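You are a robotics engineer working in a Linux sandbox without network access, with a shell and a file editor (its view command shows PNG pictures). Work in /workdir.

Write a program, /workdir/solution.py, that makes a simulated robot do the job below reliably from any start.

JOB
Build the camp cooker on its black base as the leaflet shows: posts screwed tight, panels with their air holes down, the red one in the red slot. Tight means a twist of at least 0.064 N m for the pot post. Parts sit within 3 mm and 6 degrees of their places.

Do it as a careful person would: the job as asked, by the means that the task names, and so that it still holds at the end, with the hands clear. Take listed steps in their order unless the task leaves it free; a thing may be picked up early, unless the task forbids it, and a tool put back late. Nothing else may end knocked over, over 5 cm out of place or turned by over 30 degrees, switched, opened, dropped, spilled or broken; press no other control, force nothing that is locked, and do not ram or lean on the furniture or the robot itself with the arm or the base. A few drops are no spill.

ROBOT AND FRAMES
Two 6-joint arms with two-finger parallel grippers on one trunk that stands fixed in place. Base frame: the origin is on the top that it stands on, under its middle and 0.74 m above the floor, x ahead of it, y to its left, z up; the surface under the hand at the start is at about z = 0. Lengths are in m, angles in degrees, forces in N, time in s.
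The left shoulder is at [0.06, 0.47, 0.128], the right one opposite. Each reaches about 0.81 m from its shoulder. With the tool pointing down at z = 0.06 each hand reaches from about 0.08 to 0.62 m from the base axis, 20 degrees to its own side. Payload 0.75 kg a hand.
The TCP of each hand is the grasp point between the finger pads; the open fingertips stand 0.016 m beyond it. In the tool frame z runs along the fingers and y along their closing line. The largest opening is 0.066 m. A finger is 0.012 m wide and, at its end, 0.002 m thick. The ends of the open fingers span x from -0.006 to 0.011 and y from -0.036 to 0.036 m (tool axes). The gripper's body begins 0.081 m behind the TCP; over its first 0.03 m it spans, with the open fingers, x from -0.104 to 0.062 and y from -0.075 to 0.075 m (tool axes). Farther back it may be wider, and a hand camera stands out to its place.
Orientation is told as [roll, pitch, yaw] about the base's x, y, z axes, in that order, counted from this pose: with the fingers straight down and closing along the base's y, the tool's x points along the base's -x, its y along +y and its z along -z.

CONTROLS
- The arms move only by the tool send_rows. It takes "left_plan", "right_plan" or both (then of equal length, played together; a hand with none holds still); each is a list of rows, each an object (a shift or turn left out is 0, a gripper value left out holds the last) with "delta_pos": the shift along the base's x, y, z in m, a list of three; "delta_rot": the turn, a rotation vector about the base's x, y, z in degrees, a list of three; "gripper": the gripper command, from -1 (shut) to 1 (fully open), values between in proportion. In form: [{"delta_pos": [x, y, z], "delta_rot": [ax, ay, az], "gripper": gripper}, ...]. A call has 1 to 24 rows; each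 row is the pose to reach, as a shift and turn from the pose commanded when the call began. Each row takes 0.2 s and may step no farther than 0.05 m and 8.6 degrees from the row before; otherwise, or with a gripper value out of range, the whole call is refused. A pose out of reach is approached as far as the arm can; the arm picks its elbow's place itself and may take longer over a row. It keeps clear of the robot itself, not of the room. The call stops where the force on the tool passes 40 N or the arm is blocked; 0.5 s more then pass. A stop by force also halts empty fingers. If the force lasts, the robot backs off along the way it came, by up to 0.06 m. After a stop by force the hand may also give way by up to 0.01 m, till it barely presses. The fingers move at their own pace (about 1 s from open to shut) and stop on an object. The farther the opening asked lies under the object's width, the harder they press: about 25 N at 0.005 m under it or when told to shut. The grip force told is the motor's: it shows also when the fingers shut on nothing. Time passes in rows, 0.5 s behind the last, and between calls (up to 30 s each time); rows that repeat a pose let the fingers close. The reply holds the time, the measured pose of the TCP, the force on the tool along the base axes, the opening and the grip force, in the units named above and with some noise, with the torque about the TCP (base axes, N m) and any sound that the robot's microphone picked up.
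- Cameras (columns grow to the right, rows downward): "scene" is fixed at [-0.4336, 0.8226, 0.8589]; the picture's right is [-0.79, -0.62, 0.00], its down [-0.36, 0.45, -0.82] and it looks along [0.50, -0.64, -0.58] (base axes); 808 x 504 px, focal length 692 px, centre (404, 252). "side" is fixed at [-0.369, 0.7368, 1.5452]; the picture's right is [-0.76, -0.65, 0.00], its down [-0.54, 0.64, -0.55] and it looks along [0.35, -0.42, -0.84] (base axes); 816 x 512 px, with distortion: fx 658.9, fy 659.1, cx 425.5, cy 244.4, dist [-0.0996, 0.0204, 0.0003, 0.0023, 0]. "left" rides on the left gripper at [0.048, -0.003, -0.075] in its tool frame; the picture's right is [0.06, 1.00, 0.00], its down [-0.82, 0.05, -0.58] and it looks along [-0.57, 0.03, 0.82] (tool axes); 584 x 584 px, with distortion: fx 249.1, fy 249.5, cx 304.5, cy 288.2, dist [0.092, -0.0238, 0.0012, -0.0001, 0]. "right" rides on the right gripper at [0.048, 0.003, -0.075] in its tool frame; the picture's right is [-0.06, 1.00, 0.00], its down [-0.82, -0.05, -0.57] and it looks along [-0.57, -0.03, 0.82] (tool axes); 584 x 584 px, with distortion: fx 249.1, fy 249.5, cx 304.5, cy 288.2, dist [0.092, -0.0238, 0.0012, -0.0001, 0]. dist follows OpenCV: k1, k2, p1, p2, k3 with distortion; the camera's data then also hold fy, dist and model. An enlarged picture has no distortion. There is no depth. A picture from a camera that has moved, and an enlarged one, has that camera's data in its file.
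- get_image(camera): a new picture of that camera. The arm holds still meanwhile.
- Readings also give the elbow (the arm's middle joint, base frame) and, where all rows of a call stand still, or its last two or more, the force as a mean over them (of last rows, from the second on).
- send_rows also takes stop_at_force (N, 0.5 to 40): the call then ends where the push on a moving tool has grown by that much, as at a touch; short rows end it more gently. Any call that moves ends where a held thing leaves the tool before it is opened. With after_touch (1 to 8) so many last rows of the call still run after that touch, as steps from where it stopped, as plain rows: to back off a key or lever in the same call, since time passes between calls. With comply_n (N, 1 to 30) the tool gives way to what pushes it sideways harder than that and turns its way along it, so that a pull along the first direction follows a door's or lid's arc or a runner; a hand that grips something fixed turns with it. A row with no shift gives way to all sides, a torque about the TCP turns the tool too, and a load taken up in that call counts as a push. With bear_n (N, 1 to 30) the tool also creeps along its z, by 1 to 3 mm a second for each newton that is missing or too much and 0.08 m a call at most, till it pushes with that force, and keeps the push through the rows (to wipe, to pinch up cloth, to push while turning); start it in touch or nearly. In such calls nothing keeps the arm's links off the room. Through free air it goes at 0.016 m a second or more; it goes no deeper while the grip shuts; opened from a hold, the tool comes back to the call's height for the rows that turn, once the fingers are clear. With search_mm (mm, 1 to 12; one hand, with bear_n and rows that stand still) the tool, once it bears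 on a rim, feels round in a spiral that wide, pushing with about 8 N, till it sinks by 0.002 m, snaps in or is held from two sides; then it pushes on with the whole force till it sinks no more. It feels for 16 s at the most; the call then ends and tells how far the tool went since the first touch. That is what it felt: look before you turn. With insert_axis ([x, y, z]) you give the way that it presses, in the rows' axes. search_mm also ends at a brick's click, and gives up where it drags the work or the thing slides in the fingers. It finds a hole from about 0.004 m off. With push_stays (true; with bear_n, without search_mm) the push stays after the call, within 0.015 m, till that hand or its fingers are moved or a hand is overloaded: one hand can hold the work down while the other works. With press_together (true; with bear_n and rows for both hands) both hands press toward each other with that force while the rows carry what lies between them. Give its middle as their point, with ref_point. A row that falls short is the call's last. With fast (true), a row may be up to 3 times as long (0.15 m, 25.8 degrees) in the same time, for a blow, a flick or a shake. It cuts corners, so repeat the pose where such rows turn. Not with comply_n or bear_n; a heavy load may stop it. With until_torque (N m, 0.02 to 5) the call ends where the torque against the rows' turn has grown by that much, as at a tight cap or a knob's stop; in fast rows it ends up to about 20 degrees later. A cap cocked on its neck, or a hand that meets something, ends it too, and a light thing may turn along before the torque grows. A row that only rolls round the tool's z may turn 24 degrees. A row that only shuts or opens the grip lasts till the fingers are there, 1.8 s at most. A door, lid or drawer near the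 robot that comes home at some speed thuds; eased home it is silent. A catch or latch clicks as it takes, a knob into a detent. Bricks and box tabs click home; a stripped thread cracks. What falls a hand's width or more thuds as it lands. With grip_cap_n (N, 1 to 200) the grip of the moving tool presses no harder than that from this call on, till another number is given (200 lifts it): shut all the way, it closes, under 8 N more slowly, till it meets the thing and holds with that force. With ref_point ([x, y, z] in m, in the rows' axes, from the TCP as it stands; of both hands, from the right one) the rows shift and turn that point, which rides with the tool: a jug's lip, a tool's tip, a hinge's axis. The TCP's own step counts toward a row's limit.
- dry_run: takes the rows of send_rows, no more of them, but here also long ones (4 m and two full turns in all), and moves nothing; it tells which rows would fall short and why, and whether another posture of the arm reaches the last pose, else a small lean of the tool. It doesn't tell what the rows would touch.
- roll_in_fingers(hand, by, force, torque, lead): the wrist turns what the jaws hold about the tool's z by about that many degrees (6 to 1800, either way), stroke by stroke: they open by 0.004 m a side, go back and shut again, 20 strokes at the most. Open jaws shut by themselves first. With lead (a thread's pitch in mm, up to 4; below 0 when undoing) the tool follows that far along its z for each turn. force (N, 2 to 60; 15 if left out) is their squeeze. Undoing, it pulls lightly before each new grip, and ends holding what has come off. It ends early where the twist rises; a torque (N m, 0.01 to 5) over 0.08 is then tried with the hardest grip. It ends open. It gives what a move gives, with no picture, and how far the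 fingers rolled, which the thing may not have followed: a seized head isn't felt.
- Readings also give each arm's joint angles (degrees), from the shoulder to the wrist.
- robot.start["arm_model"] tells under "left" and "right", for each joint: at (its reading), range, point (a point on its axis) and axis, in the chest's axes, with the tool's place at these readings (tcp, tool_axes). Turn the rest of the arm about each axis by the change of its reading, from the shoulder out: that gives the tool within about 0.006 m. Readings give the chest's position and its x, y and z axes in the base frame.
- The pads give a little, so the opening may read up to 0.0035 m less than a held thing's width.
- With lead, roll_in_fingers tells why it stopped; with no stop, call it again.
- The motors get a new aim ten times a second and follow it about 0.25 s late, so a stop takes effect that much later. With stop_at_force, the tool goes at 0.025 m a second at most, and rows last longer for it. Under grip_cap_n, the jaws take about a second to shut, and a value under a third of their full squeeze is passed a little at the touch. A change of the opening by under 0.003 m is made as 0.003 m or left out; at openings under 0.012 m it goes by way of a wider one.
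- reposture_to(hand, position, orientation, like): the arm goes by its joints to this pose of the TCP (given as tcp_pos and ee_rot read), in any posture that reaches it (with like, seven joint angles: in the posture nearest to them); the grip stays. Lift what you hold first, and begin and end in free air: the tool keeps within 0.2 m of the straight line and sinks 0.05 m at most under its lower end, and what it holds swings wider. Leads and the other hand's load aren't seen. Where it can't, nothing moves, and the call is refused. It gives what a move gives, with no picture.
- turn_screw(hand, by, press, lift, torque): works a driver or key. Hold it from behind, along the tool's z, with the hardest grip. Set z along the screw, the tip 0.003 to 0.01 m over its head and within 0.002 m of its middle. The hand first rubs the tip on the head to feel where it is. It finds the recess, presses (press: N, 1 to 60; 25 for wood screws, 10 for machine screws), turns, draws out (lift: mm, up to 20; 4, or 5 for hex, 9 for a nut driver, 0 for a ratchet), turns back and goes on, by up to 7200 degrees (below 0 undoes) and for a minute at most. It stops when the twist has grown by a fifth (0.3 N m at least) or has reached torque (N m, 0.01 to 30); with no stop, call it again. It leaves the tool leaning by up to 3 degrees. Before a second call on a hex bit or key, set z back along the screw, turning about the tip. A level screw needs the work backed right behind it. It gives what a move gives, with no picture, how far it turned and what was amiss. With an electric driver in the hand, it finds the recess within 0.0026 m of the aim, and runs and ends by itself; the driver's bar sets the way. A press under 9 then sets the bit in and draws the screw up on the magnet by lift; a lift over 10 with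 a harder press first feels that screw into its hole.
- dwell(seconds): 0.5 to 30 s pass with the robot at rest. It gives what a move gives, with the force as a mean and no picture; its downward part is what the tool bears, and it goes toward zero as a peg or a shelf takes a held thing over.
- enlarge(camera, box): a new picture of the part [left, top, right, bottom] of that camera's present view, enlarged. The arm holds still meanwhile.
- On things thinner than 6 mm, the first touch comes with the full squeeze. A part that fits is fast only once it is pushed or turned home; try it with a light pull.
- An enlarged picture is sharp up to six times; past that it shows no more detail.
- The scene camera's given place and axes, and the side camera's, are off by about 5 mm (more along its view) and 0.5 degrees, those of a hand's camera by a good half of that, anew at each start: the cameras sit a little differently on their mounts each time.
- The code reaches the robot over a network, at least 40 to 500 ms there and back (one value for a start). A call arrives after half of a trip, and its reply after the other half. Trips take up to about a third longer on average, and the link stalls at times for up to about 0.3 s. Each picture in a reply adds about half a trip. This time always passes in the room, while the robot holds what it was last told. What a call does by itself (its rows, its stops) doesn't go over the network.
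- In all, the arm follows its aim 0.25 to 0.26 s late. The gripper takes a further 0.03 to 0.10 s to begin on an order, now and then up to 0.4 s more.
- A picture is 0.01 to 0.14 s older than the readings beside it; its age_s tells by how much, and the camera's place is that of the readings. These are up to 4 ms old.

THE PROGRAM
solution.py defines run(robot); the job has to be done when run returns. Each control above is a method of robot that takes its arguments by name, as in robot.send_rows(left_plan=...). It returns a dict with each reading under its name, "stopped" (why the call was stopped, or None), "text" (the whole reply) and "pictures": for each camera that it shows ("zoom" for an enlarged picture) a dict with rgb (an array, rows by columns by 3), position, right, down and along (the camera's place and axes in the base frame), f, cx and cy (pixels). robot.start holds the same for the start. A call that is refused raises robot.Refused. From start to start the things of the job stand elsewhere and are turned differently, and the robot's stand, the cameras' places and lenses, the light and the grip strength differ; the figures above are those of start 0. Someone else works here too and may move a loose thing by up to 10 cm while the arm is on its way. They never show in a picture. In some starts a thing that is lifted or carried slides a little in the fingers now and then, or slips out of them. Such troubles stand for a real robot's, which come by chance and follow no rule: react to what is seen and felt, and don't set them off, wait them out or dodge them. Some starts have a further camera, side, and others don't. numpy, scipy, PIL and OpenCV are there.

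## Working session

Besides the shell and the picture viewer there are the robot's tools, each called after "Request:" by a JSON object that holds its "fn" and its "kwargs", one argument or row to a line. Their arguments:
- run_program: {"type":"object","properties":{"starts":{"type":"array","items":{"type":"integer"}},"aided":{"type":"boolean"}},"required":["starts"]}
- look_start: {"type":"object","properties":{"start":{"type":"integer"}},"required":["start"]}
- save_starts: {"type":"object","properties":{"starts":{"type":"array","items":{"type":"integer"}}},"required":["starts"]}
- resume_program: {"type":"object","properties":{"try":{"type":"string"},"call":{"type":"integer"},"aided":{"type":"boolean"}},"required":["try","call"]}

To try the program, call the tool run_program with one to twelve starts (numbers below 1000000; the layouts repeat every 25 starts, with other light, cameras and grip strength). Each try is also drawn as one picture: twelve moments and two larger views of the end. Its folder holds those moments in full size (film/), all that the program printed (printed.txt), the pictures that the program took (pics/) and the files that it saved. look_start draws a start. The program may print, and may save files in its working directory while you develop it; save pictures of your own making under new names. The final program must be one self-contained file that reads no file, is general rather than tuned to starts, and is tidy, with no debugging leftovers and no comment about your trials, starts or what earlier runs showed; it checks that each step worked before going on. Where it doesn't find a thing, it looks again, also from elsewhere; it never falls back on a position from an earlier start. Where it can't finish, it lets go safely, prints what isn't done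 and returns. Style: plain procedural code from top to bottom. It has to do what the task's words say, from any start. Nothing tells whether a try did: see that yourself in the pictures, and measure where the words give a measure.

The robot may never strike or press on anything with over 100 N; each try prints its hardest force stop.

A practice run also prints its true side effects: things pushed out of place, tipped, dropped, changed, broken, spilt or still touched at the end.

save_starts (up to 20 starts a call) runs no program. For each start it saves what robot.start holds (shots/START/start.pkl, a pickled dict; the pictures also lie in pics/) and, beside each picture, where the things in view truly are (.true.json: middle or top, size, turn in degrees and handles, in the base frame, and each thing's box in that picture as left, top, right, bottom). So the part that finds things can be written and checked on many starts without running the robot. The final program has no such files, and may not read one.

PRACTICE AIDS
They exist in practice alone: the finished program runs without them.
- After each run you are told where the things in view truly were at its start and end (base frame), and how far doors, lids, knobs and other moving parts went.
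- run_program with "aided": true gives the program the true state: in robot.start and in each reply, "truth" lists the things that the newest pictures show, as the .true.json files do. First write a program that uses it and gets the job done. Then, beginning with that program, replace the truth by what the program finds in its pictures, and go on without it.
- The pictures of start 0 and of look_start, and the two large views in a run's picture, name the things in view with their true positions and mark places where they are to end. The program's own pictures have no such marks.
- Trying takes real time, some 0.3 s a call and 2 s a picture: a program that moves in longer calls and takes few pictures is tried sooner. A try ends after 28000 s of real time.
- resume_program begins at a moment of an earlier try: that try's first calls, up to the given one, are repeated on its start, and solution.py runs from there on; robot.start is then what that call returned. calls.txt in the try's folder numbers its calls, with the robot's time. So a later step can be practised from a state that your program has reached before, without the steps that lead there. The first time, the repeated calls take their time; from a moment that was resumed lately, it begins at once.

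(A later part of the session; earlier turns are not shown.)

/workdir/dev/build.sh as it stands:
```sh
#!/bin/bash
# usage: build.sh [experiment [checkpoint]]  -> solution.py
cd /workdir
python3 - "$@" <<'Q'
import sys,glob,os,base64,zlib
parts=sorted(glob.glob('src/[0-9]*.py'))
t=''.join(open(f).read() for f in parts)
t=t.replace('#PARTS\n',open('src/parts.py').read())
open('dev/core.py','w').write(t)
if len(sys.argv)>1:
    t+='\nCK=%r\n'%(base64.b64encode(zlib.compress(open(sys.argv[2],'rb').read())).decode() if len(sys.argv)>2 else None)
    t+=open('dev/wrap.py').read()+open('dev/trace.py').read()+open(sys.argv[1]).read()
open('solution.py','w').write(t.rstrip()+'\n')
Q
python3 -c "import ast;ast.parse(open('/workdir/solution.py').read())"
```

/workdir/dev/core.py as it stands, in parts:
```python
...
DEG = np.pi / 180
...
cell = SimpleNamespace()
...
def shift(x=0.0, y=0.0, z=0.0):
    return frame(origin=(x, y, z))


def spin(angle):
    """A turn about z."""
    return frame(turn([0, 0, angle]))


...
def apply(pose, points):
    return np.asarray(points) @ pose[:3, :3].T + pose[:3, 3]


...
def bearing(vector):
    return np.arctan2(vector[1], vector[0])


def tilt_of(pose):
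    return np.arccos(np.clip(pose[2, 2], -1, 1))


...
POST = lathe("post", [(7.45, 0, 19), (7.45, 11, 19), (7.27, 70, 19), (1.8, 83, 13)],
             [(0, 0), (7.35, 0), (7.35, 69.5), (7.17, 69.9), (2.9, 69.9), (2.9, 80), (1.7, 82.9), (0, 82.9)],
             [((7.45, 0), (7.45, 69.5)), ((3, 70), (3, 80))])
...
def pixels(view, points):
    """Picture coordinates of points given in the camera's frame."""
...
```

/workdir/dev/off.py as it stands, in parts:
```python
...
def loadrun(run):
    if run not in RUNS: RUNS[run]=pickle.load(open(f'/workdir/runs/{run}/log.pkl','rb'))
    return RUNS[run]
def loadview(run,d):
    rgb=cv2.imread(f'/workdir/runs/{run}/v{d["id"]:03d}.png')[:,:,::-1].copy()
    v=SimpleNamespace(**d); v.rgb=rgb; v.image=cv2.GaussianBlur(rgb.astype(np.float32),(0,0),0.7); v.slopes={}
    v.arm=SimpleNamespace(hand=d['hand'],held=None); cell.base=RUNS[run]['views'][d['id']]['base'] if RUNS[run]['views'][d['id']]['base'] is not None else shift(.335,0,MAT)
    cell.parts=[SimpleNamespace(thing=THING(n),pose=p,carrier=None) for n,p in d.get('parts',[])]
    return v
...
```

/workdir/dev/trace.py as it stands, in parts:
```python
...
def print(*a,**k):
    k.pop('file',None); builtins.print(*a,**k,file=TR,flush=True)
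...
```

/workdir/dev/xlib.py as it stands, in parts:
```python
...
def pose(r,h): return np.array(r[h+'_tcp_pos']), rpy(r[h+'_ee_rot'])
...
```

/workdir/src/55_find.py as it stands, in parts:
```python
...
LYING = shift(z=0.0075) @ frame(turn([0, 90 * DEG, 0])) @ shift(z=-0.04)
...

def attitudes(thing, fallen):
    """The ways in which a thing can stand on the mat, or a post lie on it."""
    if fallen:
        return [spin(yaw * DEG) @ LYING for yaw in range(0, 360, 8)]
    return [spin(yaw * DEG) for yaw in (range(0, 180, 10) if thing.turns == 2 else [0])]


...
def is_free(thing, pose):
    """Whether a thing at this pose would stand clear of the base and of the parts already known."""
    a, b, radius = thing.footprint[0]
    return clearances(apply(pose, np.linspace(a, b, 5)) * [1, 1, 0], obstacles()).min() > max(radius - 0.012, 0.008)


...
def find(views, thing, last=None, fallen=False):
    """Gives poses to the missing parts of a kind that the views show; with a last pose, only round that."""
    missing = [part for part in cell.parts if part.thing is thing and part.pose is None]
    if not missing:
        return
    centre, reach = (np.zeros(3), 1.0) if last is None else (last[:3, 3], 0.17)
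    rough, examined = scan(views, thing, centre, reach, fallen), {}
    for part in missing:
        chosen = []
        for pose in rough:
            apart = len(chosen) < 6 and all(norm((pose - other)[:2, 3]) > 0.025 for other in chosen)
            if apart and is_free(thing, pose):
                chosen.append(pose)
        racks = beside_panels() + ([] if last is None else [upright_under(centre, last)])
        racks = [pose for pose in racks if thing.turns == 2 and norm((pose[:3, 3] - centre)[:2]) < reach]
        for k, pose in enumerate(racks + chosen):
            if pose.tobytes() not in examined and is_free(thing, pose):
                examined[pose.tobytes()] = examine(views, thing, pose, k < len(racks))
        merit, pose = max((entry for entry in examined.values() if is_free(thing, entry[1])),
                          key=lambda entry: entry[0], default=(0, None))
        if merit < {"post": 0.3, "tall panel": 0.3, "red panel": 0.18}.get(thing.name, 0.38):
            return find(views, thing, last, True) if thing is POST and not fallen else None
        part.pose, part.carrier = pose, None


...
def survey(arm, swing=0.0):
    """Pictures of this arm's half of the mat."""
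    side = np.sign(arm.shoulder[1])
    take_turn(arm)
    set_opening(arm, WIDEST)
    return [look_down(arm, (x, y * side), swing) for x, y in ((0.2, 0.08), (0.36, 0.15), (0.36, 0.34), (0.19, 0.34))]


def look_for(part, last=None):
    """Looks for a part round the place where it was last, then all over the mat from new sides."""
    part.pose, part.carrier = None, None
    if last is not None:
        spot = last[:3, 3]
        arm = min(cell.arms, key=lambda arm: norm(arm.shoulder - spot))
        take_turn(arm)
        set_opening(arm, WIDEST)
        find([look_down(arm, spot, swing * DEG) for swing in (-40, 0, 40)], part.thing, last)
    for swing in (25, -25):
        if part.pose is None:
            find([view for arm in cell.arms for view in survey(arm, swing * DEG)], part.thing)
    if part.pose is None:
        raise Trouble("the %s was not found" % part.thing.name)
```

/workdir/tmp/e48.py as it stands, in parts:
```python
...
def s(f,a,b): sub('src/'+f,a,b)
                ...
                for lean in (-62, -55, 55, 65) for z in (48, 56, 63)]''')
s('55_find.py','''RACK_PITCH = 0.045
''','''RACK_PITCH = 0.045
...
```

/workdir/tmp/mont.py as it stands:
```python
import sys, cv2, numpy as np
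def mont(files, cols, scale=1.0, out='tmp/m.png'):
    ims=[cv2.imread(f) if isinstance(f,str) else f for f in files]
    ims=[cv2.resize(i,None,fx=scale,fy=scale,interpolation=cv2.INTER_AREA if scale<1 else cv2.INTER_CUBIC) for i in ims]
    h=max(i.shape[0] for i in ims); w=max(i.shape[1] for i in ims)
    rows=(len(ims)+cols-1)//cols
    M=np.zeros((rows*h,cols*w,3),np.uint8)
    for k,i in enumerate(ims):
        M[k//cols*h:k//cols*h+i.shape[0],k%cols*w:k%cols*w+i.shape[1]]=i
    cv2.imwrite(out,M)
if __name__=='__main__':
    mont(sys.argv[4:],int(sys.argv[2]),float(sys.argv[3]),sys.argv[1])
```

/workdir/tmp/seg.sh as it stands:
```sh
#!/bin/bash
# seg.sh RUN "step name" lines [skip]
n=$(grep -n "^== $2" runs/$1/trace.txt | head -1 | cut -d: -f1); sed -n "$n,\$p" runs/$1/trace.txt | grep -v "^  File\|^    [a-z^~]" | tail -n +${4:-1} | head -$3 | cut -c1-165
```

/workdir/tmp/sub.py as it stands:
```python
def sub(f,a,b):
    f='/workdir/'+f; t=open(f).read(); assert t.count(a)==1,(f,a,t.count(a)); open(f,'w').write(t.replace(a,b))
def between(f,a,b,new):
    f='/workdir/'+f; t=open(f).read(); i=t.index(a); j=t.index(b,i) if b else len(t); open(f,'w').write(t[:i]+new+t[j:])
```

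Request:
{"fn": "run_program", "kwargs": {
  "starts": [100,101,104,105],
  "aided": true
}}

```text
start 100: the program ran to its end; ended at 582 s after 287 calls; force stops 0; side effects: none; picture: runs/046_start100/film.png
truly, at the start (base frame, m): priming pan middle [0.163, -0.089, 0.013], turned 28.0 degrees; red can stove middle [0.43, -0.22, 0.032], turned -90.0 degrees; copper filler cover middle [0.34, -0.22, 0.018], turned -90.0 degrees; pot ring middle [0.222, -0.367, 0.02], turned 100.0 degrees; blue brew pot middle [0.41, -0.36, 0.044], turned -90.0 degrees; blue brew lid middle [0.194, 0.307, 0.024], turned -151.0 degrees; low windscreen panel middle [0.4, 0.1, 0.032], turned 0.0 degrees; tall windscreen panel middle [0.4, 0.147, 0.052], turned 0.0 degrees; tall windscreen panel middle [0.4, 0.192, 0.052], turned 0.0 degrees; tall windscreen panel middle [0.4, 0.237, 0.052], turned 0.0 degrees; tall windscreen panel middle [0.4, 0.282, 0.052], turned 0.0 degrees; tall windscreen panel middle [0.4, 0.327, 0.052], turned 0.0 degrees; pot post middle [0.265, 0.095, 0.051], turned -90.0 degrees; pot post middle [0.265, 0.15, 0.051], turned -90.0 degrees; pot post middle [0.265, 0.205, 0.051], turned -90.0 degrees; cooker base middle [0.335, -0.055, 0.02], turned -90.0 degrees
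truly, at the end (base frame, m): priming pan middle [0.163, -0.089, 0.013], turned 28.0 degrees; red can stove middle [0.43, -0.22, 0.032], turned -90.0 degrees; copper filler cover middle [0.34, -0.22, 0.018], turned -90.0 degrees; pot ring middle [0.222, -0.367, 0.02], turned 100.0 degrees; blue brew pot middle [0.41, -0.36, 0.044], turned -90.0 degrees; blue brew lid middle [0.194, 0.307, 0.024], turned -151.0 degrees; low windscreen panel middle [0.4, 0.1, 0.032], turned 0.0 degrees; tall windscreen panel middle [0.4, 0.149, 0.051], turned 0.0 degrees; tall windscreen panel middle [0.4, 0.194, 0.051], turned 0.0 degrees; tall windscreen panel middle [0.4, 0.239, 0.051], turned 0.0 degrees; tall windscreen panel middle [0.4, 0.284, 0.051], turned 0.0 degrees; tall windscreen panel middle [0.4, 0.329, 0.051], turned 0.0 degrees; pot post middle [0.311, -0.095, 0.065], turned -50.0 degrees; pot post middle [0.382, -0.055, 0.065], turned -53.0 degrees; pot post middle [0.312, -0.014, 0.065], turned -164.0 degrees; cooker base middle [0.335, -0.055, 0.02], turned -91.0 degrees
   DROP c80 t171 toward -17
 RECOVER post c80 t171 Lost('dropped') open 40.0
   DROP c135 t264 toward 150
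 RECOVER post c135 t264 Lost('dropped') open 40.0
 look_for post c147 t287 [264.7 149.6 8.9]
   found [279.4 135.7 8.9] tilt 88
   truth [([0.295, 0.097, 0.017], -155.0, 90)]
   DROP c244 t507 toward 24
 RECOVER post c244 t507 Lost('dropped') open 40.3
 look_for post c255 t527 [264.5 204.8 8.8]
   found [251.0 201.9 12.2] tilt 0
   truth []

start 101: the program ran to its end; ended at 979 s after 328 calls; force stops 0; side effects: none; picture: runs/046_start101/film.png
truly, at the start (base frame, m): priming pan middle [0.143, -0.043, 0.008], turned 12.0 degrees; red can stove middle [0.443, -0.225, 0.032], turned -54.0 degrees; copper filler cover middle [0.34, -0.22, 0.018], turned -90.0 degrees; pot ring middle [0.217, -0.352, 0.02], turned -160.0 degrees; blue brew pot middle [0.41, -0.36, 0.044], turned -90.0 degrees; blue brew lid middle [0.254, 0.338, 0.024], turned -74.0 degrees; low windscreen panel middle [0.4, 0.1, 0.032], turned 0.0 degrees; tall windscreen panel middle [0.4, 0.147, 0.052], turned 0.0 degrees; tall windscreen panel middle [0.4, 0.192, 0.052], turned 0.0 degrees; tall windscreen panel middle [0.4, 0.237, 0.052], turned 0.0 degrees; tall windscreen panel middle [0.4, 0.282, 0.052], turned 0.0 degrees; tall windscreen panel middle [0.4, 0.327, 0.052], turned 0.0 degrees; pot post middle [0.265, 0.095, 0.051], turned -90.0 degrees; pot post middle [0.265, 0.15, 0.051], turned -90.0 degrees; pot post middle [0.265, 0.205, 0.051], turned -90.0 degrees; cooker base middle [0.335, -0.055, 0.02], turned -90.0 degrees
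truly, at the end (base frame, m): priming pan middle [0.143, -0.043, 0.008], turned 12.0 degrees; red can stove middle [0.443, -0.225, 0.032], turned -54.0 degrees; copper filler cover middle [0.34, -0.22, 0.018], turned -90.0 degrees; pot ring middle [0.217, -0.352, 0.02], turned -160.0 degrees; blue brew pot middle [0.41, -0.36, 0.044], turned -90.0 degrees; blue brew lid middle [0.254, 0.338, 0.024], turned -74.0 degrees; low windscreen panel middle [0.4, 0.1, 0.032], turned 0.0 degrees; tall windscreen panel middle [0.4, 0.148, 0.051], turned 0.0 degrees; tall windscreen panel middle [0.4, 0.193, 0.051], turned 0.0 degrees; tall windscreen panel middle [0.4, 0.238, 0.051], turned 0.0 degrees; tall windscreen panel middle [0.4, 0.283, 0.051], turned 0.0 degrees; tall windscreen panel middle [0.4, 0.328, 0.051], turned 0.0 degrees; pot post middle [0.311, -0.096, 0.065], turned -62.0 degrees; pot post middle [-0.045, 0.191, 0.008], turned 173.0 degrees; pot post middle [0.265, 0.205, 0.051], turned -90.0 degrees; cooker base middle [0.335, -0.055, 0.02], turned -90.0 degrees
   DROP c78 t206 toward -68
 RECOVER post c78 t206 Lost('dropped') open 40.2
 look_for post c88 t232 [264.3 103.5 8.0]
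   found [201.8 100.6 11.7] tilt 82
   truth [([0.219, 0.055, 0.017], -154.0, 90)]
   DROP c139 t347 toward 246
 RECOVER post c139 t347 Lost('dropped') open 40.0
 look_for post c151 t376 [262.3 157.4 9.1]
   truth [([-0.045, 0.191, 0.008], 173.0, 90)]
FAILED post at 0 degrees c196 t506 Trouble('the post was not found')
 look_for post c200 t543 None
   truth [([-0.045, 0.191, 0.008], 173.0, 90)]
FAILED post at 0 degrees c238 t650 Trouble('the post was not found')
 look_for post c242 t687 None
   truth [([-0.045, 0.191, 0.008], 173.0, 90)]
FAILED post at 0 degrees c280 t795 Trouble('the post was not found')
 look_for post c284 t832 None
   truth [([-0.045, 0.191, 0.008], 173.0, 90)]
FAILED post at 0 degrees c322 t939 Trouble('the post was not found')

start 104: the program ran to its end; ended at 722 s after 264 calls; force stops 0; side effects: none; picture: runs/046_start104/film.png
truly, at the start (base frame, m): priming pan middle [0.192, -0.039, 0.017], turned -103.0 degrees; red can stove middle [0.43, -0.17, 0.032], turned -90.0 degrees; copper filler cover middle [0.351, -0.196, 0.018], turned 154.0 degrees; pot ring middle [0.215, -0.344, 0.02], turned 143.0 degrees; blue brew pot middle [0.41, -0.31, 0.044], turned -90.0 degrees; blue brew lid middle [0.227, 0.338, 0.024], turned -76.0 degrees; low windscreen panel middle [0.4, 0.15, 0.032], turned 0.0 degrees; tall windscreen panel middle [0.4, 0.197, 0.052], turned 0.0 degrees; tall windscreen panel middle [0.4, 0.242, 0.052], turned 0.0 degrees; tall windscreen panel middle [0.4, 0.287, 0.052], turned 0.0 degrees; tall windscreen panel middle [0.4, 0.332, 0.052], turned 0.0 degrees; tall windscreen panel middle [0.4, 0.377, 0.052], turned 0.0 degrees; pot post middle [0.265, 0.145, 0.051], turned -90.0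 degrees; pot post middle [0.265, 0.2, 0.051], turned -90.0 degrees; pot post middle [0.265, 0.255, 0.051], turned -90.0 degrees; cooker base middle [0.335, -0.005, 0.02], turned -90.0 degrees
truly, at the end (base frame, m): priming pan middle [0.192, -0.039, 0.017], turned -103.0 degrees; red can stove middle [0.43, -0.17, 0.032], turned -90.0 degrees; copper filler cover middle [0.351, -0.196, 0.018], turned 154.0 degrees; pot ring middle [0.215, -0.344, 0.02], turned 143.0 degrees; blue brew pot middle [0.41, -0.31, 0.044], turned -90.0 degrees; blue brew lid middle [0.227, 0.338, 0.024], turned -76.0 degrees; low windscreen panel middle [0.4, 0.15, 0.032], turned 0.0 degrees; tall windscreen panel middle [0.4, 0.197, 0.052], turned 0.0 degrees; tall windscreen panel middle [0.4, 0.242, 0.052], turned 0.0 degrees; tall windscreen panel middle [0.4, 0.287, 0.052], turned 0.0 degrees; tall windscreen panel middle [0.4, 0.332, 0.052], turned 0.0 degrees; tall windscreen panel middle [0.4, 0.377, 0.052], turned 0.0 degrees; pot post middle [0.265, 0.174, 0.017], turned 41.0 degrees; pot post middle [0.265, 0.2, 0.051], turned -90.0 degrees; pot post middle [0.265, 0.255, 0.051], turned -90.0 degrees; green camp t-shirt middle [0.596, -0.435, 0.035], its own corners (two of the hem, then the upper outer ends) [[0.677, -0.44, 0.002], [0.601, -0.458, 0.001], [0.58, -0.336, 0.001], [0.657, -0.508, 0.003]], the middle of its top edge [0.504, -0.383, 0.002], 17% lying open
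   DROP c77 t169 toward 138
 RECOVER post c77 t169 Lost('dropped') open 40.0
 look_for post c87 t192 [256.6 150.6 9.3]
   truth [([0.265, 0.174, 0.017], 41.0, 90)]
FAILED post at -120 degrees c132 t304 Trouble('the post was not found')
 look_for post c136 t339 None
   truth [([0.265, 0.174, 0.017], 41.0, 90)]
FAILED post at -120 degrees c174 t430 Trouble('the post was not found')
 look_for post c178 t465 None
   truth [([0.265, 0.174, 0.017], 41.0, 90)]
FAILED post at -120 degrees c216 t557 Trouble('the post was not found')
 look_for post c220 t592 None
   truth [([0.265, 0.174, 0.017], 41.0, 90)]
FAILED post at -120 degrees c258 t684 Trouble('the post was not found')

start 105: the program ran to its end; ended at 1643 s after 640 calls; force stops 0; side effects: none; picture: runs/046_start105/film.png
truly, at the start (base frame, m): priming pan middle [0.173, -0.096, 0.015], turned -22.0 degrees; red can stove middle [0.43, -0.17, 0.032], turned -90.0 degrees; copper filler cover middle [0.361, -0.147, 0.018], turned -99.0 degrees; pot ring middle [0.16, -0.241, 0.017], turned -80.0 degrees; blue brew pot middle [0.41, -0.309, 0.044], turned -90.0 degrees; blue brew lid middle [0.251, 0.375, 0.024], turned -100.0 degrees; low windscreen panel middle [0.4, 0.15, 0.032], turned 0.0 degrees; tall windscreen panel middle [0.4, 0.198, 0.052], turned 0.0 degrees; tall windscreen panel middle [0.4, 0.243, 0.052], turned 0.0 degrees; tall windscreen panel middle [0.4, 0.288, 0.052], turned 0.0 degrees; tall windscreen panel middle [0.4, 0.333, 0.052], turned 0.0 degrees; tall windscreen panel middle [0.4, 0.378, 0.052], turned 0.0 degrees; pot post middle [0.265, 0.145, 0.051], turned -90.0 degrees; pot post middle [0.265, 0.2, 0.051], turned -90.0 degrees; pot post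 middle [0.265, 0.255, 0.051], turned -90.0 degrees; cooker base middle [0.335, -0.005, 0.02], turned -90.0 degrees
truly, at the end (base frame, m): priming pan middle [0.167, -0.094, 0.015], turned -21.0 degrees; red can stove middle [0.426, -0.164, 0.032], turned -89.0 degrees; copper filler cover middle [0.356, -0.142, 0.018], turned -98.0 degrees; pot ring middle [0.157, -0.239, 0.017], turned -79.0 degrees; blue brew pot middle [0.408, -0.304, 0.044], turned -89.0 degrees; blue brew lid middle [0.24, 0.378, 0.024], turned -99.0 degrees; low windscreen panel middle [0.392, 0.155, 0.032], turned 1.0 degrees; tall windscreen panel middle [0.391, 0.205, 0.051], turned 1.0 degrees; tall windscreen panel middle [0.39, 0.25, 0.051], turned 1.0 degrees; tall windscreen panel middle [0.39, 0.295, 0.051], turned 1.0 degrees; tall windscreen panel middle [0.389, 0.34, 0.051], turned 1.0 degrees; tall windscreen panel middle [0.388, 0.385, 0.051], turned 1.0 degrees; pot post middle [0.308, -0.048, 0.065], turned -114.0 degrees; pot post middle [0.376, -0.004, 0.065], turned 130.0 degrees; pot post middle [0.304, 0.033, 0.065], turned -57.0 degrees; green camp t-shirt middle [0.596, -0.435, 0.035], its own corners (two of the hem, then the upper outer ends) [[0.677, -0.439, 0.002], [0.601, -0.458, 0.001], [0.58, -0.336, 0.001], [0.657, -0.508, 0.003]], the middle of its top edge [0.504, -0.382, 0.002], 17% lying open
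missing ['ring']
   DROP c79 t181 toward 55
 RECOVER post c79 t181 Lost('dropped') open 40.3
 look_for post c89 t203 [264.9 148.3 9.0]
   truth [([0.26, 0.168, 0.016], 144.0, 90)]
FAILED post at -120 degrees c134 t321 Trouble('the post was not found')
 look_for post c138 t356 None
   truth [([0.26, 0.168, 0.016], 144.0, 90)]
FAILED post at -120 degrees c176 t453 Trouble('the post was not found')
 look_for post c180 t488 None
   found [276.4 193.0 12.3] tilt 95
   truth [([0.26, 0.168, 0.016], 144.0, 90)]
 RECOVER post c239 t655 Trouble('the post does not show in the fingers') open 14.2
 look_for post c252 t692 [275.8 194.0 15.6]
   found [245.9 155.7 0.1] tilt 8
   truth [([0.256, 0.165, 0.017], 145.0, 90)]
 RECOVER post c264 t724 Lost('the post is not where it was') open 36.0
 look_for post c272 t744 [245.9 155.7 0.1]
   found [234.7 139.3 2.7] tilt 12
   truth [([0.256, 0.165, 0.017], 145.0, 90)]
 RECOVER post c282 t767 Lost('the post is not where it was') open 36.0
 look_for post c290 t790 [234.7 139.3 2.7]
   truth [([0.256, 0.165, 0.017], 145.0, 90)]
FAILED post at -120 degrees c336 t912 Trouble('the post was not found')
 look_for post c340 t947 None
   found [271.8 191.7 14.1] tilt 91
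   truth [([0.256, 0.165, 0.017], 145.0, 90)]
 RECOVER post c433 t1160 Trouble('the post does not show in the fingers') open 14.2
 RECOVER post c455 t1220 Lost('the post is not in the fingers') open 18.2
 RECOVER post c471 t1267 Lost('the post is not in the fingers') open 18.5
 RECOVER post c487 t1316 Lost('the post is not in the fingers') open 18.5
   DROP c537 t1424 toward 239
 RECOVER post c537 t1424 Lost('dropped') open 39.9
   DROP c598 t1538 toward 148
 RECOVER post c598 t1538 Lost('dropped') open 40.3
 look_for post c608 t1560 [254.4 261.9 9.2]
   found [255.1 228.3 14.6] tilt 90
   truth [([0.219, 0.244, 0.017], 63.0, 90)]
```

```bash
cd /workdir; tmp/seg.sh 046_start100 "post at 0 degrees" 140 2>/dev/null | cut -c1-165 | grep -v "^      fit.*post share 0.[0-4]" | head -110
```

```text
== post at 0 degrees c124 t243
 take post c124 t243 left cost 1.8 at [264.8 150.1 9.3] grip [0.0 0.0 56.0] lean 22
   grip   c125 t245 36 -> 36.2 0.0N
      fit131 c127 v[45] post share 0.88 n 90 at [264.68 149.64   8.9 ] tilt 0.4 d [-0.04  0.81  2.82 -1.23 -0.06  0.  ]
   creep  c128 t253 off [-1.0 -2.1 1.2 -0.4 0.1 -0.0] z 76.5 F [-0.2 0.4 1.2]
   settle c129 t254 off [-0.9 0.5 -0.1 0.4 0.1 0.0] z 75.2 F [0.6 -0.1 0.5]
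   grip   c130 t256 0 -> 14.1 23.5N
   creep  c131 t258 off [-0.1 1.3 -1.1 0.3 0.2 -0.3] z 104.0 F [-0.4 0.0 -3.0]
      fit132 c132 v[46] post share 0.91 n 92 at [264.39 150.69  37.57] tilt 0.8 d [ 0.79 -0.88 -0.02 -0.88 -0.75  0.16]
   creep  c133 t259 off [-0.1 -2.3 2.2 -0.5 -0.1 0.2] z 105.6 F [1.3 -2.7 -1.3]
   grip   c134 t261 40 -> 40.0 0.0N
   DROP c135 t264 toward 150
dropped
 RECOVER post c135 t264 Lost('dropped') open 40.0
   settle c139 t268 off [-0.2 0.2 -2.1 -0.1 0.2 0.1] z 103.1 F [0.6 -0.3 1.1]
   creep  c140 t271 off [-0.3 -0.9 0.8 -0.0 -0.1 -0.2] z 75.9 F [-0.4 -0.1 0.4]
   grip   c141 t272 56 -> 56.0 0.0N
 look_for post c147 t287 [264.7 149.6 8.9]
   grip   c148 t291 66 -> 65.9 0.1N
      fit147 c154 v[49, 50, 51] post share 0.66 n 205 at [298.22  90.5   -6.18] tilt 4.4 d [ 3.51  1.07 -1.45  0.32 -2.09 -0.16]
   examine post False 0.22 [298.2 90.5 -6.2]
   examine post False 0.11 [401.7 177.7 0.4]
   examine post False 0.04 [146.0 55.1 3.9]
   examine post False 0.13 [278.3 214.5 -2.8]
   examine post False 0.08 [257.6 27.2 9.6]
   examine post False 0.20 [271.2 126.2 2.4]
      fit153 c154 v[49, 51, 50] post share 0.67 n 196 at [272.48 145.5   16.03] tilt 92.6 d [-0.44 -1.35 -8.63 -0.89 -0.47  1.24]
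   examine post False 0.23 [272.5 145.5 16.0]
      fit154 c154 v[51, 50, 49] post share 0.75 n 232 at [306.03  71.73  12.2 ] tilt 86.1 d [ 0.44 -0.57 -5.21 -0.89 -0.35 -0.73]
   examine post False 0.22 [306.0 71.7 12.2]
      fit155 c154 v[51, 50, 49] post share 0.51 n 117 at [358.42 222.64  16.45] tilt 97.5 d [ 0.37  1.11 -1.64 -0.09 -0.54 -0.85]
   examine post False 0.18 [358.4 222.6 16.5]
   examine post False 0.10 [381.6 89.8 19.5]
      fit157 c154 v[51, 50, 49] post share 0.52 n 121 at [443.96 227.91   0.02] tilt 82.0 d [ 0.53  0.23 -0.38 -0.05 -0.04 -0.34]
   examine post False 0.09 [444.0 227.9 0.0]
   examine post False 0.07 [189.9 165.4 0.1]
   grip   c155 t310 66 -> 65.9 0.1N
   grip   c164 t322 66 -> 65.9 0.0N
   examine post False -0.00 [460.3 490.3 9.2]
      fit160 c172 v[53, 54, 57] post share 0.60 n 124 at [520.48 113.19  16.33] tilt 12.5 d [ 1.51 -0.42 -0.65  0.84 -0.75 -0.03]
   examine post False 0.13 [520.5 113.2 16.3]
   examine post False 0.01 [204.3 -259.9 3.4]
   examine post False 0.19 [413.9 342.4 5.3]
   examine post False 0.17 [175.0 60.6 -1.7]
   examine post False 0.13 [175.4 157.1 -2.3]
   examine post False 0.18 [146.7 273.9 29.2]
   examine post False 0.12 [138.8 350.9 2.0]
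      fit167 c172 v[53, 52, 55] post share 0.65 n 136 at [278.81 135.45   8.18] tilt 81.0 d [-0.58 -0.51 -2.27  0.16  0.02 -0.31]
   examine post False 0.27 [278.8 135.4 8.2]
   examine post False 0.15 [144.2 256.7 28.4]
      fit169 c172 v[53, 57, 52] post share 0.71 n 142 at [497.46  38.34  10.32] tilt 90.1 d [-2.45  0.93  4.9  -1.02 -0.01 -1.92]
   examine post False 0.22 [497.5 38.3 10.3]
      fit170 c172 v[52, 53, 56] post share 0.66 n 176 at [308.22  72.64  10.3 ] tilt 88.3 d [ 0.05 -1.16 -0.74 -0.45 -0.19 -0.73]
   examine post False 0.26 [308.2 72.6 10.3]
   grip   c174 t368 66 -> 65.9 0.1N
   grip   c184 t384 66 -> 65.9 0.1N
   examine post False 0.13 [362.0 353.4 14.9]
   examine post False 0.03 [506.0 216.4 5.9]
   examine post False 0.16 [190.8 -186.7 -1.8]
   examine post False 0.08 [235.5 -159.6 13.3]
   examine post False 0.16 [190.6 -162.5 -3.6]
      fit176 c192 v[62, 63, 64] post share 0.56 n 172 at [365.   313.84  20.66] tilt 1.1 d [ 1.66  0.76  0.6   0.41 -3.29 -0.02]
   examine post False 0.21 [365.0 313.8 20.7]
      fit177 c192 v[61, 60, 64] post share 0.86 n 245 at [279.39 135.72   8.9 ] tilt 87.5 d [ 0.19 -0.48 -3.27 -1.23 -0.56 -0.29]
   examine post False 0.31 [279.4 135.7 8.9]
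   examine post False 0.22 [174.5 -413.8 26.2]
      fit179 c192 v[61, 60, 64] post share 0.79 n 221 at [313.23  61.35   9.53] tilt 90.0 d [ 0.49 -0.84 -2.86 -0.37 -0.17  0.27]
   examine post False 0.27 [313.2 61.4 9.5]
      fit180 c192 v[65, 61, 64] post share 0.64 n 124 at [488.92 -45.91  30.29] tilt 93.5 d [-2.29  0.13  5.25  0.2  -0.1   1.73]
   examine post False 0.22 [488.9 -45.9 30.3]
      fit181 c192 v[65, 66, 61] post share 0.61 n 176 at [488.7  -95.5   31.64] tilt 99.7 d [-4.41  0.05  9.74 -2.28 -0.03 -1.01]
   examine post False 0.23 [488.7 -95.5 31.6]
      fit182 c192 v[65, 61, 64] post share 0.67 n 162 at [497.51  -7.48   9.86] tilt 81.9 d [-1.2  -0.6   3.64  0.8   0.05  0.62]
   examine post False 0.23 [497.5 -7.5 9.9]
   found [279.4 135.7 8.9] tilt 88
   truth [([0.295, 0.097, 0.017], -155.0, 90)]
 take post c192 t396 right cost 3.2 at [279.4 135.7 8.9] grip [2.0 0.0 56.0] lean 55
   grip   c193 t428 36 -> 35.8 0.2N
      fit183 c196 v[68] post share 0.85 n 86 at [276.75 135.4   16.13] tilt 89.9 d [-0.    0.02 -0.21 -0.23 -0.11  0.05]
   creep  c197 t438 off [-2.0 3.1 -0.5 0.5 0.3 0.6] z 27.6 F [-0.4 -0.8 3.5]
   settle c200 t441 off [-0.5 -0.2 -0.5 -0.0 0.2 0.0] z 27.7 F [2.1 3.9 -0.9]
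   grip   c201 t443 0 -> 14.1 24.0N
   creep  c202 t445 off [1.4 -2.4 -6.3 -0.5 -0.0 -0.1] z 51.6 F [0.4 -0.3 -1.7]
      fit184 c203 v[69] post share 0.87 n 86 at [278.06 133.35  39.56] tilt 89.6 d [ 0.29  0.52 -0.02  0.21 -0.11 -0.41]
 put c203 t445 [47.0 -0.0 14.0]
      fit185 c206 v[70] base share 0.99 n 143 at [333.65 -54.57   9.19] tilt 0.0 d [-0.39 -0.09  0.2   0.   -0.01 -0.09]
      fit186 c206 v[70] base share 0.99 n 143 at [333.65 -54.57   9.19] tilt 0.0 d [ 0.17  0.08 -0.14  0.   -0.    0.15]
      fit187 c207 v[71] post share 0.81 n 80 at [391.02 -39.66  78.71] tilt 7.5 d [-0.13 -0.14  0.18 -0.17 -0.02 -0.08]
      fit188 c207 v[71] post share 0.81 n 80 at [391.01 -39.66  78.72] tilt 7.5 d [-0.14 -0.14  0.2  -0.17 -0.02 -0.07]
   creep  c208 t457 off [0.9 -0.4 -2.0 0.2 -0.2 -0.5] z 91.4 F [0.3 0.9 -1.0]
   settle c210 t459 off [-0.5 -0.9 -3.2 -0.1 0.3 0.0] z 90.3 F [0.1 0.3 -2.5]
   off_seat beside 0.8 above 7.3 tilt 0.3
   creep  c211 t461 off [0.8 1.3 6.4 0.5 0.0 0.3] z 87.4 F [-0.5 0.0 -0.1]
   off_seat beside 1.5 above 4.4 tilt 0.5
      fit189 c212 v[72] post share 0.85 n 84 at [381.56 -53.23  27.78] tilt 0.4 d [-0.02 -0.04  0.13 -0.07 -0.05 -0.02]
      fit190 c212 v[72] post share 0.82 n 81 at [381.46 -53.17  27.67] tilt 0.4 d [-0.12  0.01  0.02 -0.01  0.07 -0.02]
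   off_seat beside 1.5 above 4.6 tilt 0.4
   creep  c213 t463 off [0.0 0.7 -0.2 -0.0 -0.1 0.2] z 96.1 F [0.0 -0.1 -3.4]
      fit191 c214 v[73] base share 0.94 n 132 at [333.51 -54.36   9.17] tilt 0.0 d [-0.14  0.21 -0.02  0.01  0.01  0.04]
      fit192 c214 v[73] base share 0.94 n 132 at [333.51 -54.36   9.17] tilt 0.0 d [-0.36 -0.26 -0.03  0.01  0.01  0.18]
      fit193 c215 v[74] post share 0.89 n 88 at [380.64 -54.08  36.42] tilt 0.1 d [-0.05 -0.01 -0.08  0.01  0.08 -0.02]
   creep  c216 t464 off [-0.2 0.4 2.8 -0.0 0.1 0.1] z 96.2 F [-0.7 0.0 0.1]
   settle c218 t466 off [0.0 -0.1 -1.8 -0.1 -0.1 -0.0] z 91.6 F [-0.9 -3.7 -1.2]
   off_seat beside 0.1 above 8.7 tilt 0.2
   creep  c219 t468 off [0.6 1.0 6.5 0.1 -0.1 0.3] z 87.4 F [-1.4 -1.3 3.5]
```

```bash
cd /workdir && grep -a "examine\|look_for\|truth\|found" runs/046_start104/trace.txt | sed -n '/look_for/,$p' | head -30 | cut -c1-120; echo; grep -a "examine\|look_for\|truth\|found" runs/046_start105/trace.txt | sed -n '/look_for/,$p' | head -28 | cut -c1-120; cat dev/fits.py | cut -c1-250
```

```text
 look_for post c87 t192 [256.6 150.6 9.3]
   examine post False 0.19 [277.4 166.1 10.3]
   examine post False 0.25 [267.9 177.7 2.2]
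   examine post False 0.16 [167.3 3.5 -4.4]
   examine post False 0.14 [228.8 51.8 14.6]
   examine post False 0.19 [359.6 154.7 0.4]
   examine post False 0.03 [81.5 53.9 22.3]
   examine post False 0.29 [283.6 149.7 14.7]
   examine post False 0.25 [237.5 202.2 14.3]
   examine post False 0.15 [241.9 2.5 15.3]
   examine post False 0.11 [368.3 70.9 15.9]
   examine post False 0.13 [254.2 222.9 28.3]
   examine post False 0.09 [309.7 234.6 19.8]
   examine post False 0.00 [508.0 514.0 9.0]
   examine post False 0.34 [254.9 203.0 5.3]
   examine post False 0.00 [500.1 485.0 6.9]
   examine post False 0.16 [517.9 -181.6 22.4]
   examine post False 0.11 [509.5 102.3 6.1]
   examine post False 0.11 [500.6 -208.0 10.3]
   examine post False 0.07 [188.9 -354.9 6.6]
   examine post False 0.19 [476.4 37.3 25.8]
   examine post False 0.24 [284.3 150.8 13.4]
   examine post False 0.20 [475.8 -40.6 28.2]
   examine post False 0.24 [232.9 213.6 5.0]
   examine post False 0.03 [188.3 225.6 14.9]
   examine post False 0.19 [508.8 -99.9 17.5]
   examine post False 0.09 [493.3 217.3 16.5]
   examine post False 0.14 [185.3 -187.8 -2.9]
   examine post False 0.13 [170.4 -200.5 -4.6]
   examine post False 0.18 [508.0 176.3 15.4]

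 look_for post c89 t203 [264.9 148.3 9.0]
   examine post False 0.15 [249.8 200.7 -2.7]
   examine post False 0.19 [278.4 206.2 -3.6]
   examine post False 0.16 [237.2 46.5 10.4]
   examine post False 0.24 [255.6 166.9 3.5]
   examine post False -0.01 [163.7 53.7 8.9]
   examine post False 0.35 [263.6 257.0 7.6]
   examine post False 0.29 [229.3 128.4 15.2]
   examine post False 0.24 [288.1 200.7 7.7]
   examine post False 0.18 [191.3 172.3 4.5]
   examine post False 0.20 [255.2 130.1 21.3]
   examine post False 0.17 [191.3 68.8 1.9]
   examine post False 0.16 [194.2 150.3 14.9]
   examine post False 0.18 [191.8 143.6 6.8]
   examine post False 0.10 [500.5 -236.9 3.8]
   examine post False 0.01 [509.6 504.6 -1.2]
   examine post False 0.12 [266.7 232.3 9.7]
   examine post False 0.08 [422.5 111.6 19.9]
   examine post False 0.13 [509.9 -188.2 22.1]
   examine post False 0.28 [491.4 -44.1 26.8]
   examine post False 0.26 [487.6 144.8 20.1]
   examine post False 0.29 [498.3 29.2 9.9]
   examine post False 0.19 [190.6 394.0 16.8]
   examine post False 0.22 [493.7 242.9 15.1]
   examine post False 0.16 [260.7 243.2 12.0]
   examine post False 0.21 [505.6 -109.1 20.3]
   examine post False 0.09 [491.5 162.1 19.5]
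   examine post False 0.05 [186.0 231.3 23.8]
from off import *
# usage: fits.py run cols scale fitnumbers...
run=sys.argv[1]; d=loadrun(run); ims=[]
for n in sys.argv[4:]:
    if n[0]=='v': ims.append(cv2.imread(f'/workdir/runs/{run}/v{int(n[1:]):03d}.png')); continue
    f=[f for f in d['fits'] if f['n']==int(n)][0]; v=loadview(run,f['views'][0]); img=overlay(v,THING(f['thing']),f['pose'])
    cv2.putText(img,f"{n} {f['thing']} {f['share']:.2f}",(5,20),0,0.7,(255,255,0),2); ims.append(img)
sheet([cv2.resize(i,(584,584)) for i in ims],int(sys.argv[2]),float(sys.argv[3]))
```

```bash
cd /workdir && cat > tmp/lyv.py <<'E'
import sys; sys.path.insert(0,'/workdir/dev')
from off import *
run=sys.argv[1]; d=loadrun(run); ims=[]
for n in map(int,sys.argv[5:]):
    V=d['views'][n]; v=loadview(run,V); c=np.array(list(map(float,sys.argv[2:5])))
    u=pixels(v,apply(inv(v.camera),c)).astype(int); img=cv2.copyMakeBorder(v.rgb[:,:,::-1].copy(),80,80,80,80,0)
    ims.append(cv2.resize(img[u[1]:u[1]+160,u[0]:u[0]+160],None,fx=2.5,fy=2.5,interpolation=cv2.INTER_CUBIC))
cv2.imwrite('/workdir/tmp/row_%s.png'%run[-3:],np.hstack(ims))
E
python3 tmp/lyv.py 046_start100 0.295 0.097 0.017 49 50 51; grep -a "fit.*v\[.*,.*,.*\] post" runs/046_start104/trace.txt | grep -a " c9[0-9] " | head -2 | cut -c1-60;  grep -a "fit.*v\[.*,.*,.*\] post" runs/046_start105/trace.txt | grep -a " c9[0-9] " | head -2 | cut -c1-60
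```

```text
      fit115 c94 v[35, 37, 36] post share 0.44 n 137 at [277
      fit116 c94 v[37, 35, 36] post share 0.54 n 166 at [267
      fit115 c96 v[35, 37, 36] post share 0.29 n 92 at [249.
      fit116 c96 v[35, 37, 36] post share 0.60 n 186 at [278
```

```bash
cd /workdir && python3 tmp/lyv.py 046_start104 0.265 0.174 0.017 35 36 37; python3 tmp/lyv.py 046_start105 0.26 0.168 0.016 35 36 37; python3 -c "
import cv2,numpy as np
cv2.imwrite('tmp/m.png',np.vstack([cv2.imread('tmp/row_%d.png'%k) for k in (100,104,105)]))"
```

```text
(no output)
```

View /workdir/tmp/m.png

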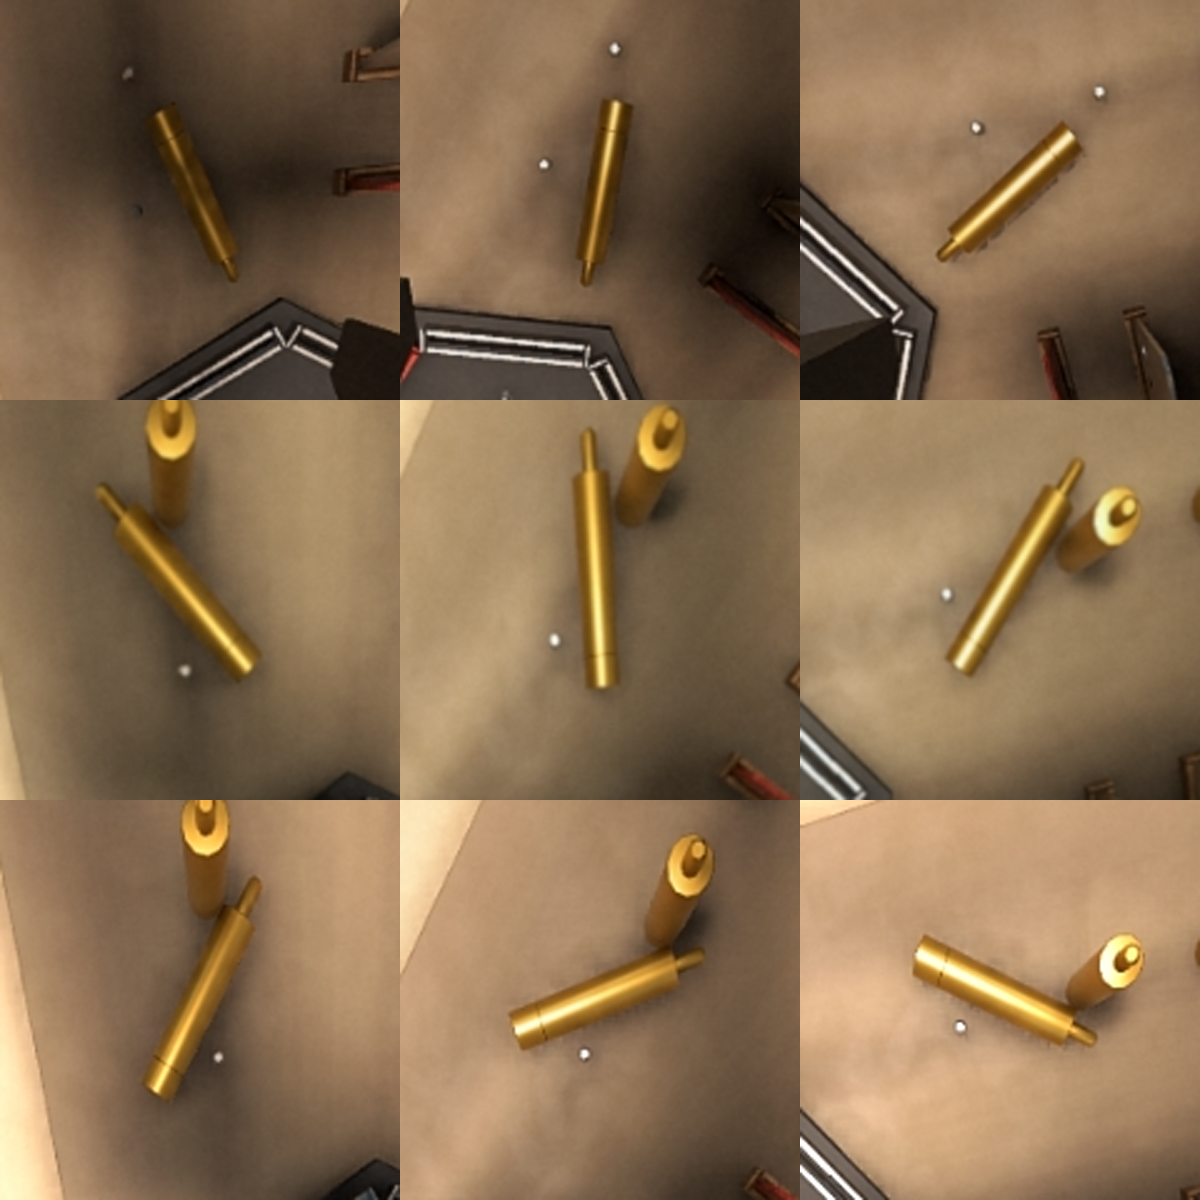

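```bash
cd /workdir/tmp && cat > e49.py <<'E'
from sub import *
def s(f,a,b): sub('src/'+f,a,b)
s('55_find.py','''def attitudes(thing, fallen):
    """The ways in which a thing can stand on the mat, or a post lie on it."""
    if fallen:
        return [spin(yaw * DEG) @ LYING for yaw in range(0, 360, 8)]
    return [spin(yaw * DEG) for yaw in (range(0, 180, 10) if thing.turns == 2 else [0])]
''','''def brass_view(view):
    """The view with only the yellowness of its picture, in which a post stands out from the mat however it lies."""
    _, green, blue = view.image.transpose(2, 0, 1)
    return SimpleNamespace(**{**vars(view), "slopes": {}, "image": np.dstack([255 * (green - blue) / (green + blue + 20)] * 3)})


def attitudes(thing, fallen):
    """The ways in which a thing can stand on the mat and, if it may have fallen over, lie on it."""
    standing = [spin(yaw * DEG) for yaw in (range(0, 180, 10) if thing.turns == 2 else [0])]
    return standing + [spin(yaw * DEG) @ LYING for yaw in range(0, 360, 8) if fallen]
''')
s('55_find.py','''            return find(views, thing, last, True) if thing is POST and not fallen else None
''','''            return
''')
s('55_find.py','''    centre, reach = (np.zeros(3), 1.0)''','''    views = [brass_view(view) for view in views] if fallen else views
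    centre, reach = (np.zeros(3), 1.0)''')
s('55_find.py','''    part.pose, part.carrier = None, None
    if last''','''    part.pose, part.carrier, fallen = None, None, part.thing is POST
    if last''')
s('55_find.py','''part.thing, last)''','''part.thing, last, fallen)''')
s('55_find.py','''survey(arm, swing * DEG)], part.thing)''','''survey(arm, swing * DEG)], part.thing, None, fallen)''')
s('55_find.py','''max(radius - 0.012, 0.008)''','''max(radius - 0.012, 0.004 if thing is POST else 0.008)''')
E
python3 e49.py; cd ..; dev/build.sh; cat > tmp/lyfind.py <<'E'
import sys,re,time,glob; sys.path.insert(0,'/workdir/dev')
from off import *
EX=[]; _e=core.examine
def ex(*a):
    r=_e(*a); EX.append(r); return r
core.examine=ex
for p in sorted(sum([glob.glob(f'/workdir/runs/{r}*/trace.txt') for r in sys.argv[1:]],[])):
    run=p.split('/')[-2]; d=loadrun(run); t=open(p,errors='ignore').read(); seen=set()
    for m in re.finditer(r' look_for post c(\d+) t\d+ \[(.*?)\]',t):
        c=int(m.group(1)); last=shift(*np.array(m.group(2).split(),float)/1e3)
        V=[v for v in d['views'].values() if v['call']>c]
        for tag,W,L in (('near',V[:3],last),('all',V[3:11],None)):
            if tag=='all' and (len(W)<8 or any(n=='post' and q is None for n,q in W[-1]['parts'])==False): continue
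            views=[loadview(run,v) for v in W]; part=[q for q in cell.parts if q.thing is POST and q.pose is None][0]
            known=[q.pose[:2,3] for q in cell.parts if q.thing is POST and q.pose is not None]
            T=[x for v in W for x in v['truth'] if x['name']=='pot post' and (x['tilt']>20 or min(norm(k-x['centre'][:2]) for k in known)>0.012)][-1:]
            key=(tag,tuple(T[0]['centre']) if T else None)
            if key in seen: continue
            seen.add(key); EX.clear(); t0=time.time(); find(views,POST,L,True)
            print(run[-3:],c,tag,'truth',[(x['centre'],x['yaw'],x['tilt']) for x in T],'%.0fs'%(time.time()-t0))
            for mer,P in sorted(EX,key=lambda e:-e[0])[:3]: print('     %.2f'%mer,apply(P,[0,0,.0415])*1e3,'dir %.0f tilt %.0f'%(bearing(P[:3,2])/DEG,tilt_of(P)/DEG),'<<' if P is part.pose else '')
E
python3 tmp/lyfind.py 046
```

```text
100 147 near truth [([0.295, 0.097, 0.017], -155.0, 90)] 9s
     0.38 [294.93  97.57  12.55] dir -66 tilt 91 <<
     0.33 [289.7  109.58  13.83] dir 114 tilt 86 
     0.30 [288.53 108.4   40.12] dir -72 tilt 12 
100 147 all truth [([0.295, 0.097, 0.017], -155.0, 90)] 50s
     0.41 [263.88 203.45  52.95] dir -110 tilt 2 
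     0.38 [295.01  97.43  15.9 ] dir -64 tilt 87 <<
     0.31 [289.99 108.9   17.02] dir 115 tilt 90 
100 255 near truth [([0.251, 0.202, 0.051], -87.0, 0)] 9s
     0.41 [251.12 202.12  55.13] dir -18 tilt 1 <<
     0.20 [397.34 279.93  17.85] dir 180 tilt 91 
     0.16 [361.27 232.06  41.27] dir -137 tilt 11 
101 88 near truth [([0.219, 0.055, 0.017], -154.0, 90)] 8s
     0.40 [217.59  62.97  15.39] dir -61 tilt 81 <<
     0.38 [261.82 212.7   41.35] dir -78 tilt 8 
     0.36 [211.37  74.39  13.59] dir 116 tilt 85 
101 151 near truth [([-0.045, 0.191, 0.008], 173.0, 90)] 8s
     0.20 [392.81 246.15  20.81] dir 4 tilt 99 
     0.19 [394.41 202.91  16.04] dir -179 tilt 93 
     0.19 [392.28 246.89  18.46] dir -179 tilt 91 
101 151 all truth [([-0.045, 0.191, 0.008], 173.0, 90)] 45s
     0.15 [271.81 250.1    9.17] dir 75 tilt 97 
     0.14 [ 487.4  -321.01   14.73] dir 95 tilt 84 
     0.12 [496.05 -10.07  13.04] dir -87 tilt 94 
104 87 near truth [([0.265, 0.174, 0.017], 41.0, 90)] 8s
     0.39 [255.89 181.56  10.37] dir 131 tilt 87 <<
     0.32 [264.94 171.89   8.25] dir -49 tilt 88 
     0.29 [262.69 173.03  12.43] dir 133 tilt 86 
104 87 all truth [([0.265, 0.174, 0.017], 41.0, 90)] 45s
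     0.33 [256.46 180.45  15.61] dir 131 tilt 89 <<
     0.32 [255.46 207.61  44.73] dir 54 tilt 4 
     0.27 [266.32 171.6   13.43] dir -48 tilt 92 
105 89 near truth [([0.26, 0.168, 0.016], 144.0, 90)] 8s
     0.45 [259.85 171.85   9.99] dir 54 tilt 82 <<
     0.36 [252.17 160.63  10.35] dir -125 tilt 86 
     0.31 [252.59 162.45   4.86] dir 54 tilt 90 
105 89 all truth [([0.26, 0.168, 0.016], 144.0, 90)] 43s
     0.42 [259.31 171.01  15.52] dir 55 tilt 92 <<
     0.30 [265.44 257.08  52.76] dir -75 tilt 3 
     0.25 [258.84 170.56  13.26] dir -125 tilt 84 
105 252 near truth [([0.256, 0.165, 0.017], 145.0, 90)] 8s
     0.38 [256.81 168.41  16.84] dir 54 tilt 84 <<
     0.32 [243.85 149.68  37.37] dir -99 tilt 7 
     0.29 [255.64 166.66  17.32] dir -125 tilt 84 
105 272 all truth [([0.256, 0.165, 0.017], 145.0, 90)] 37s
     0.43 [256.39 168.83  14.64] dir 55 tilt 89 <<
     0.26 [ 485.42 -143.35   19.95] dir -83 tilt 98 
     0.10 [ 395.86 -328.81   11.04] dir -66 tilt 99 
105 608 near truth [([0.219, 0.244, 0.017], 63.0, 90)] 9s
     0.40 [217.76 247.05  11.24] dir 153 tilt 88 <<
     0.36 [229.83 241.07  15.43] dir -26 tilt 83 
     0.33 [211.8  252.62  42.28] dir 126 tilt 9 
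```

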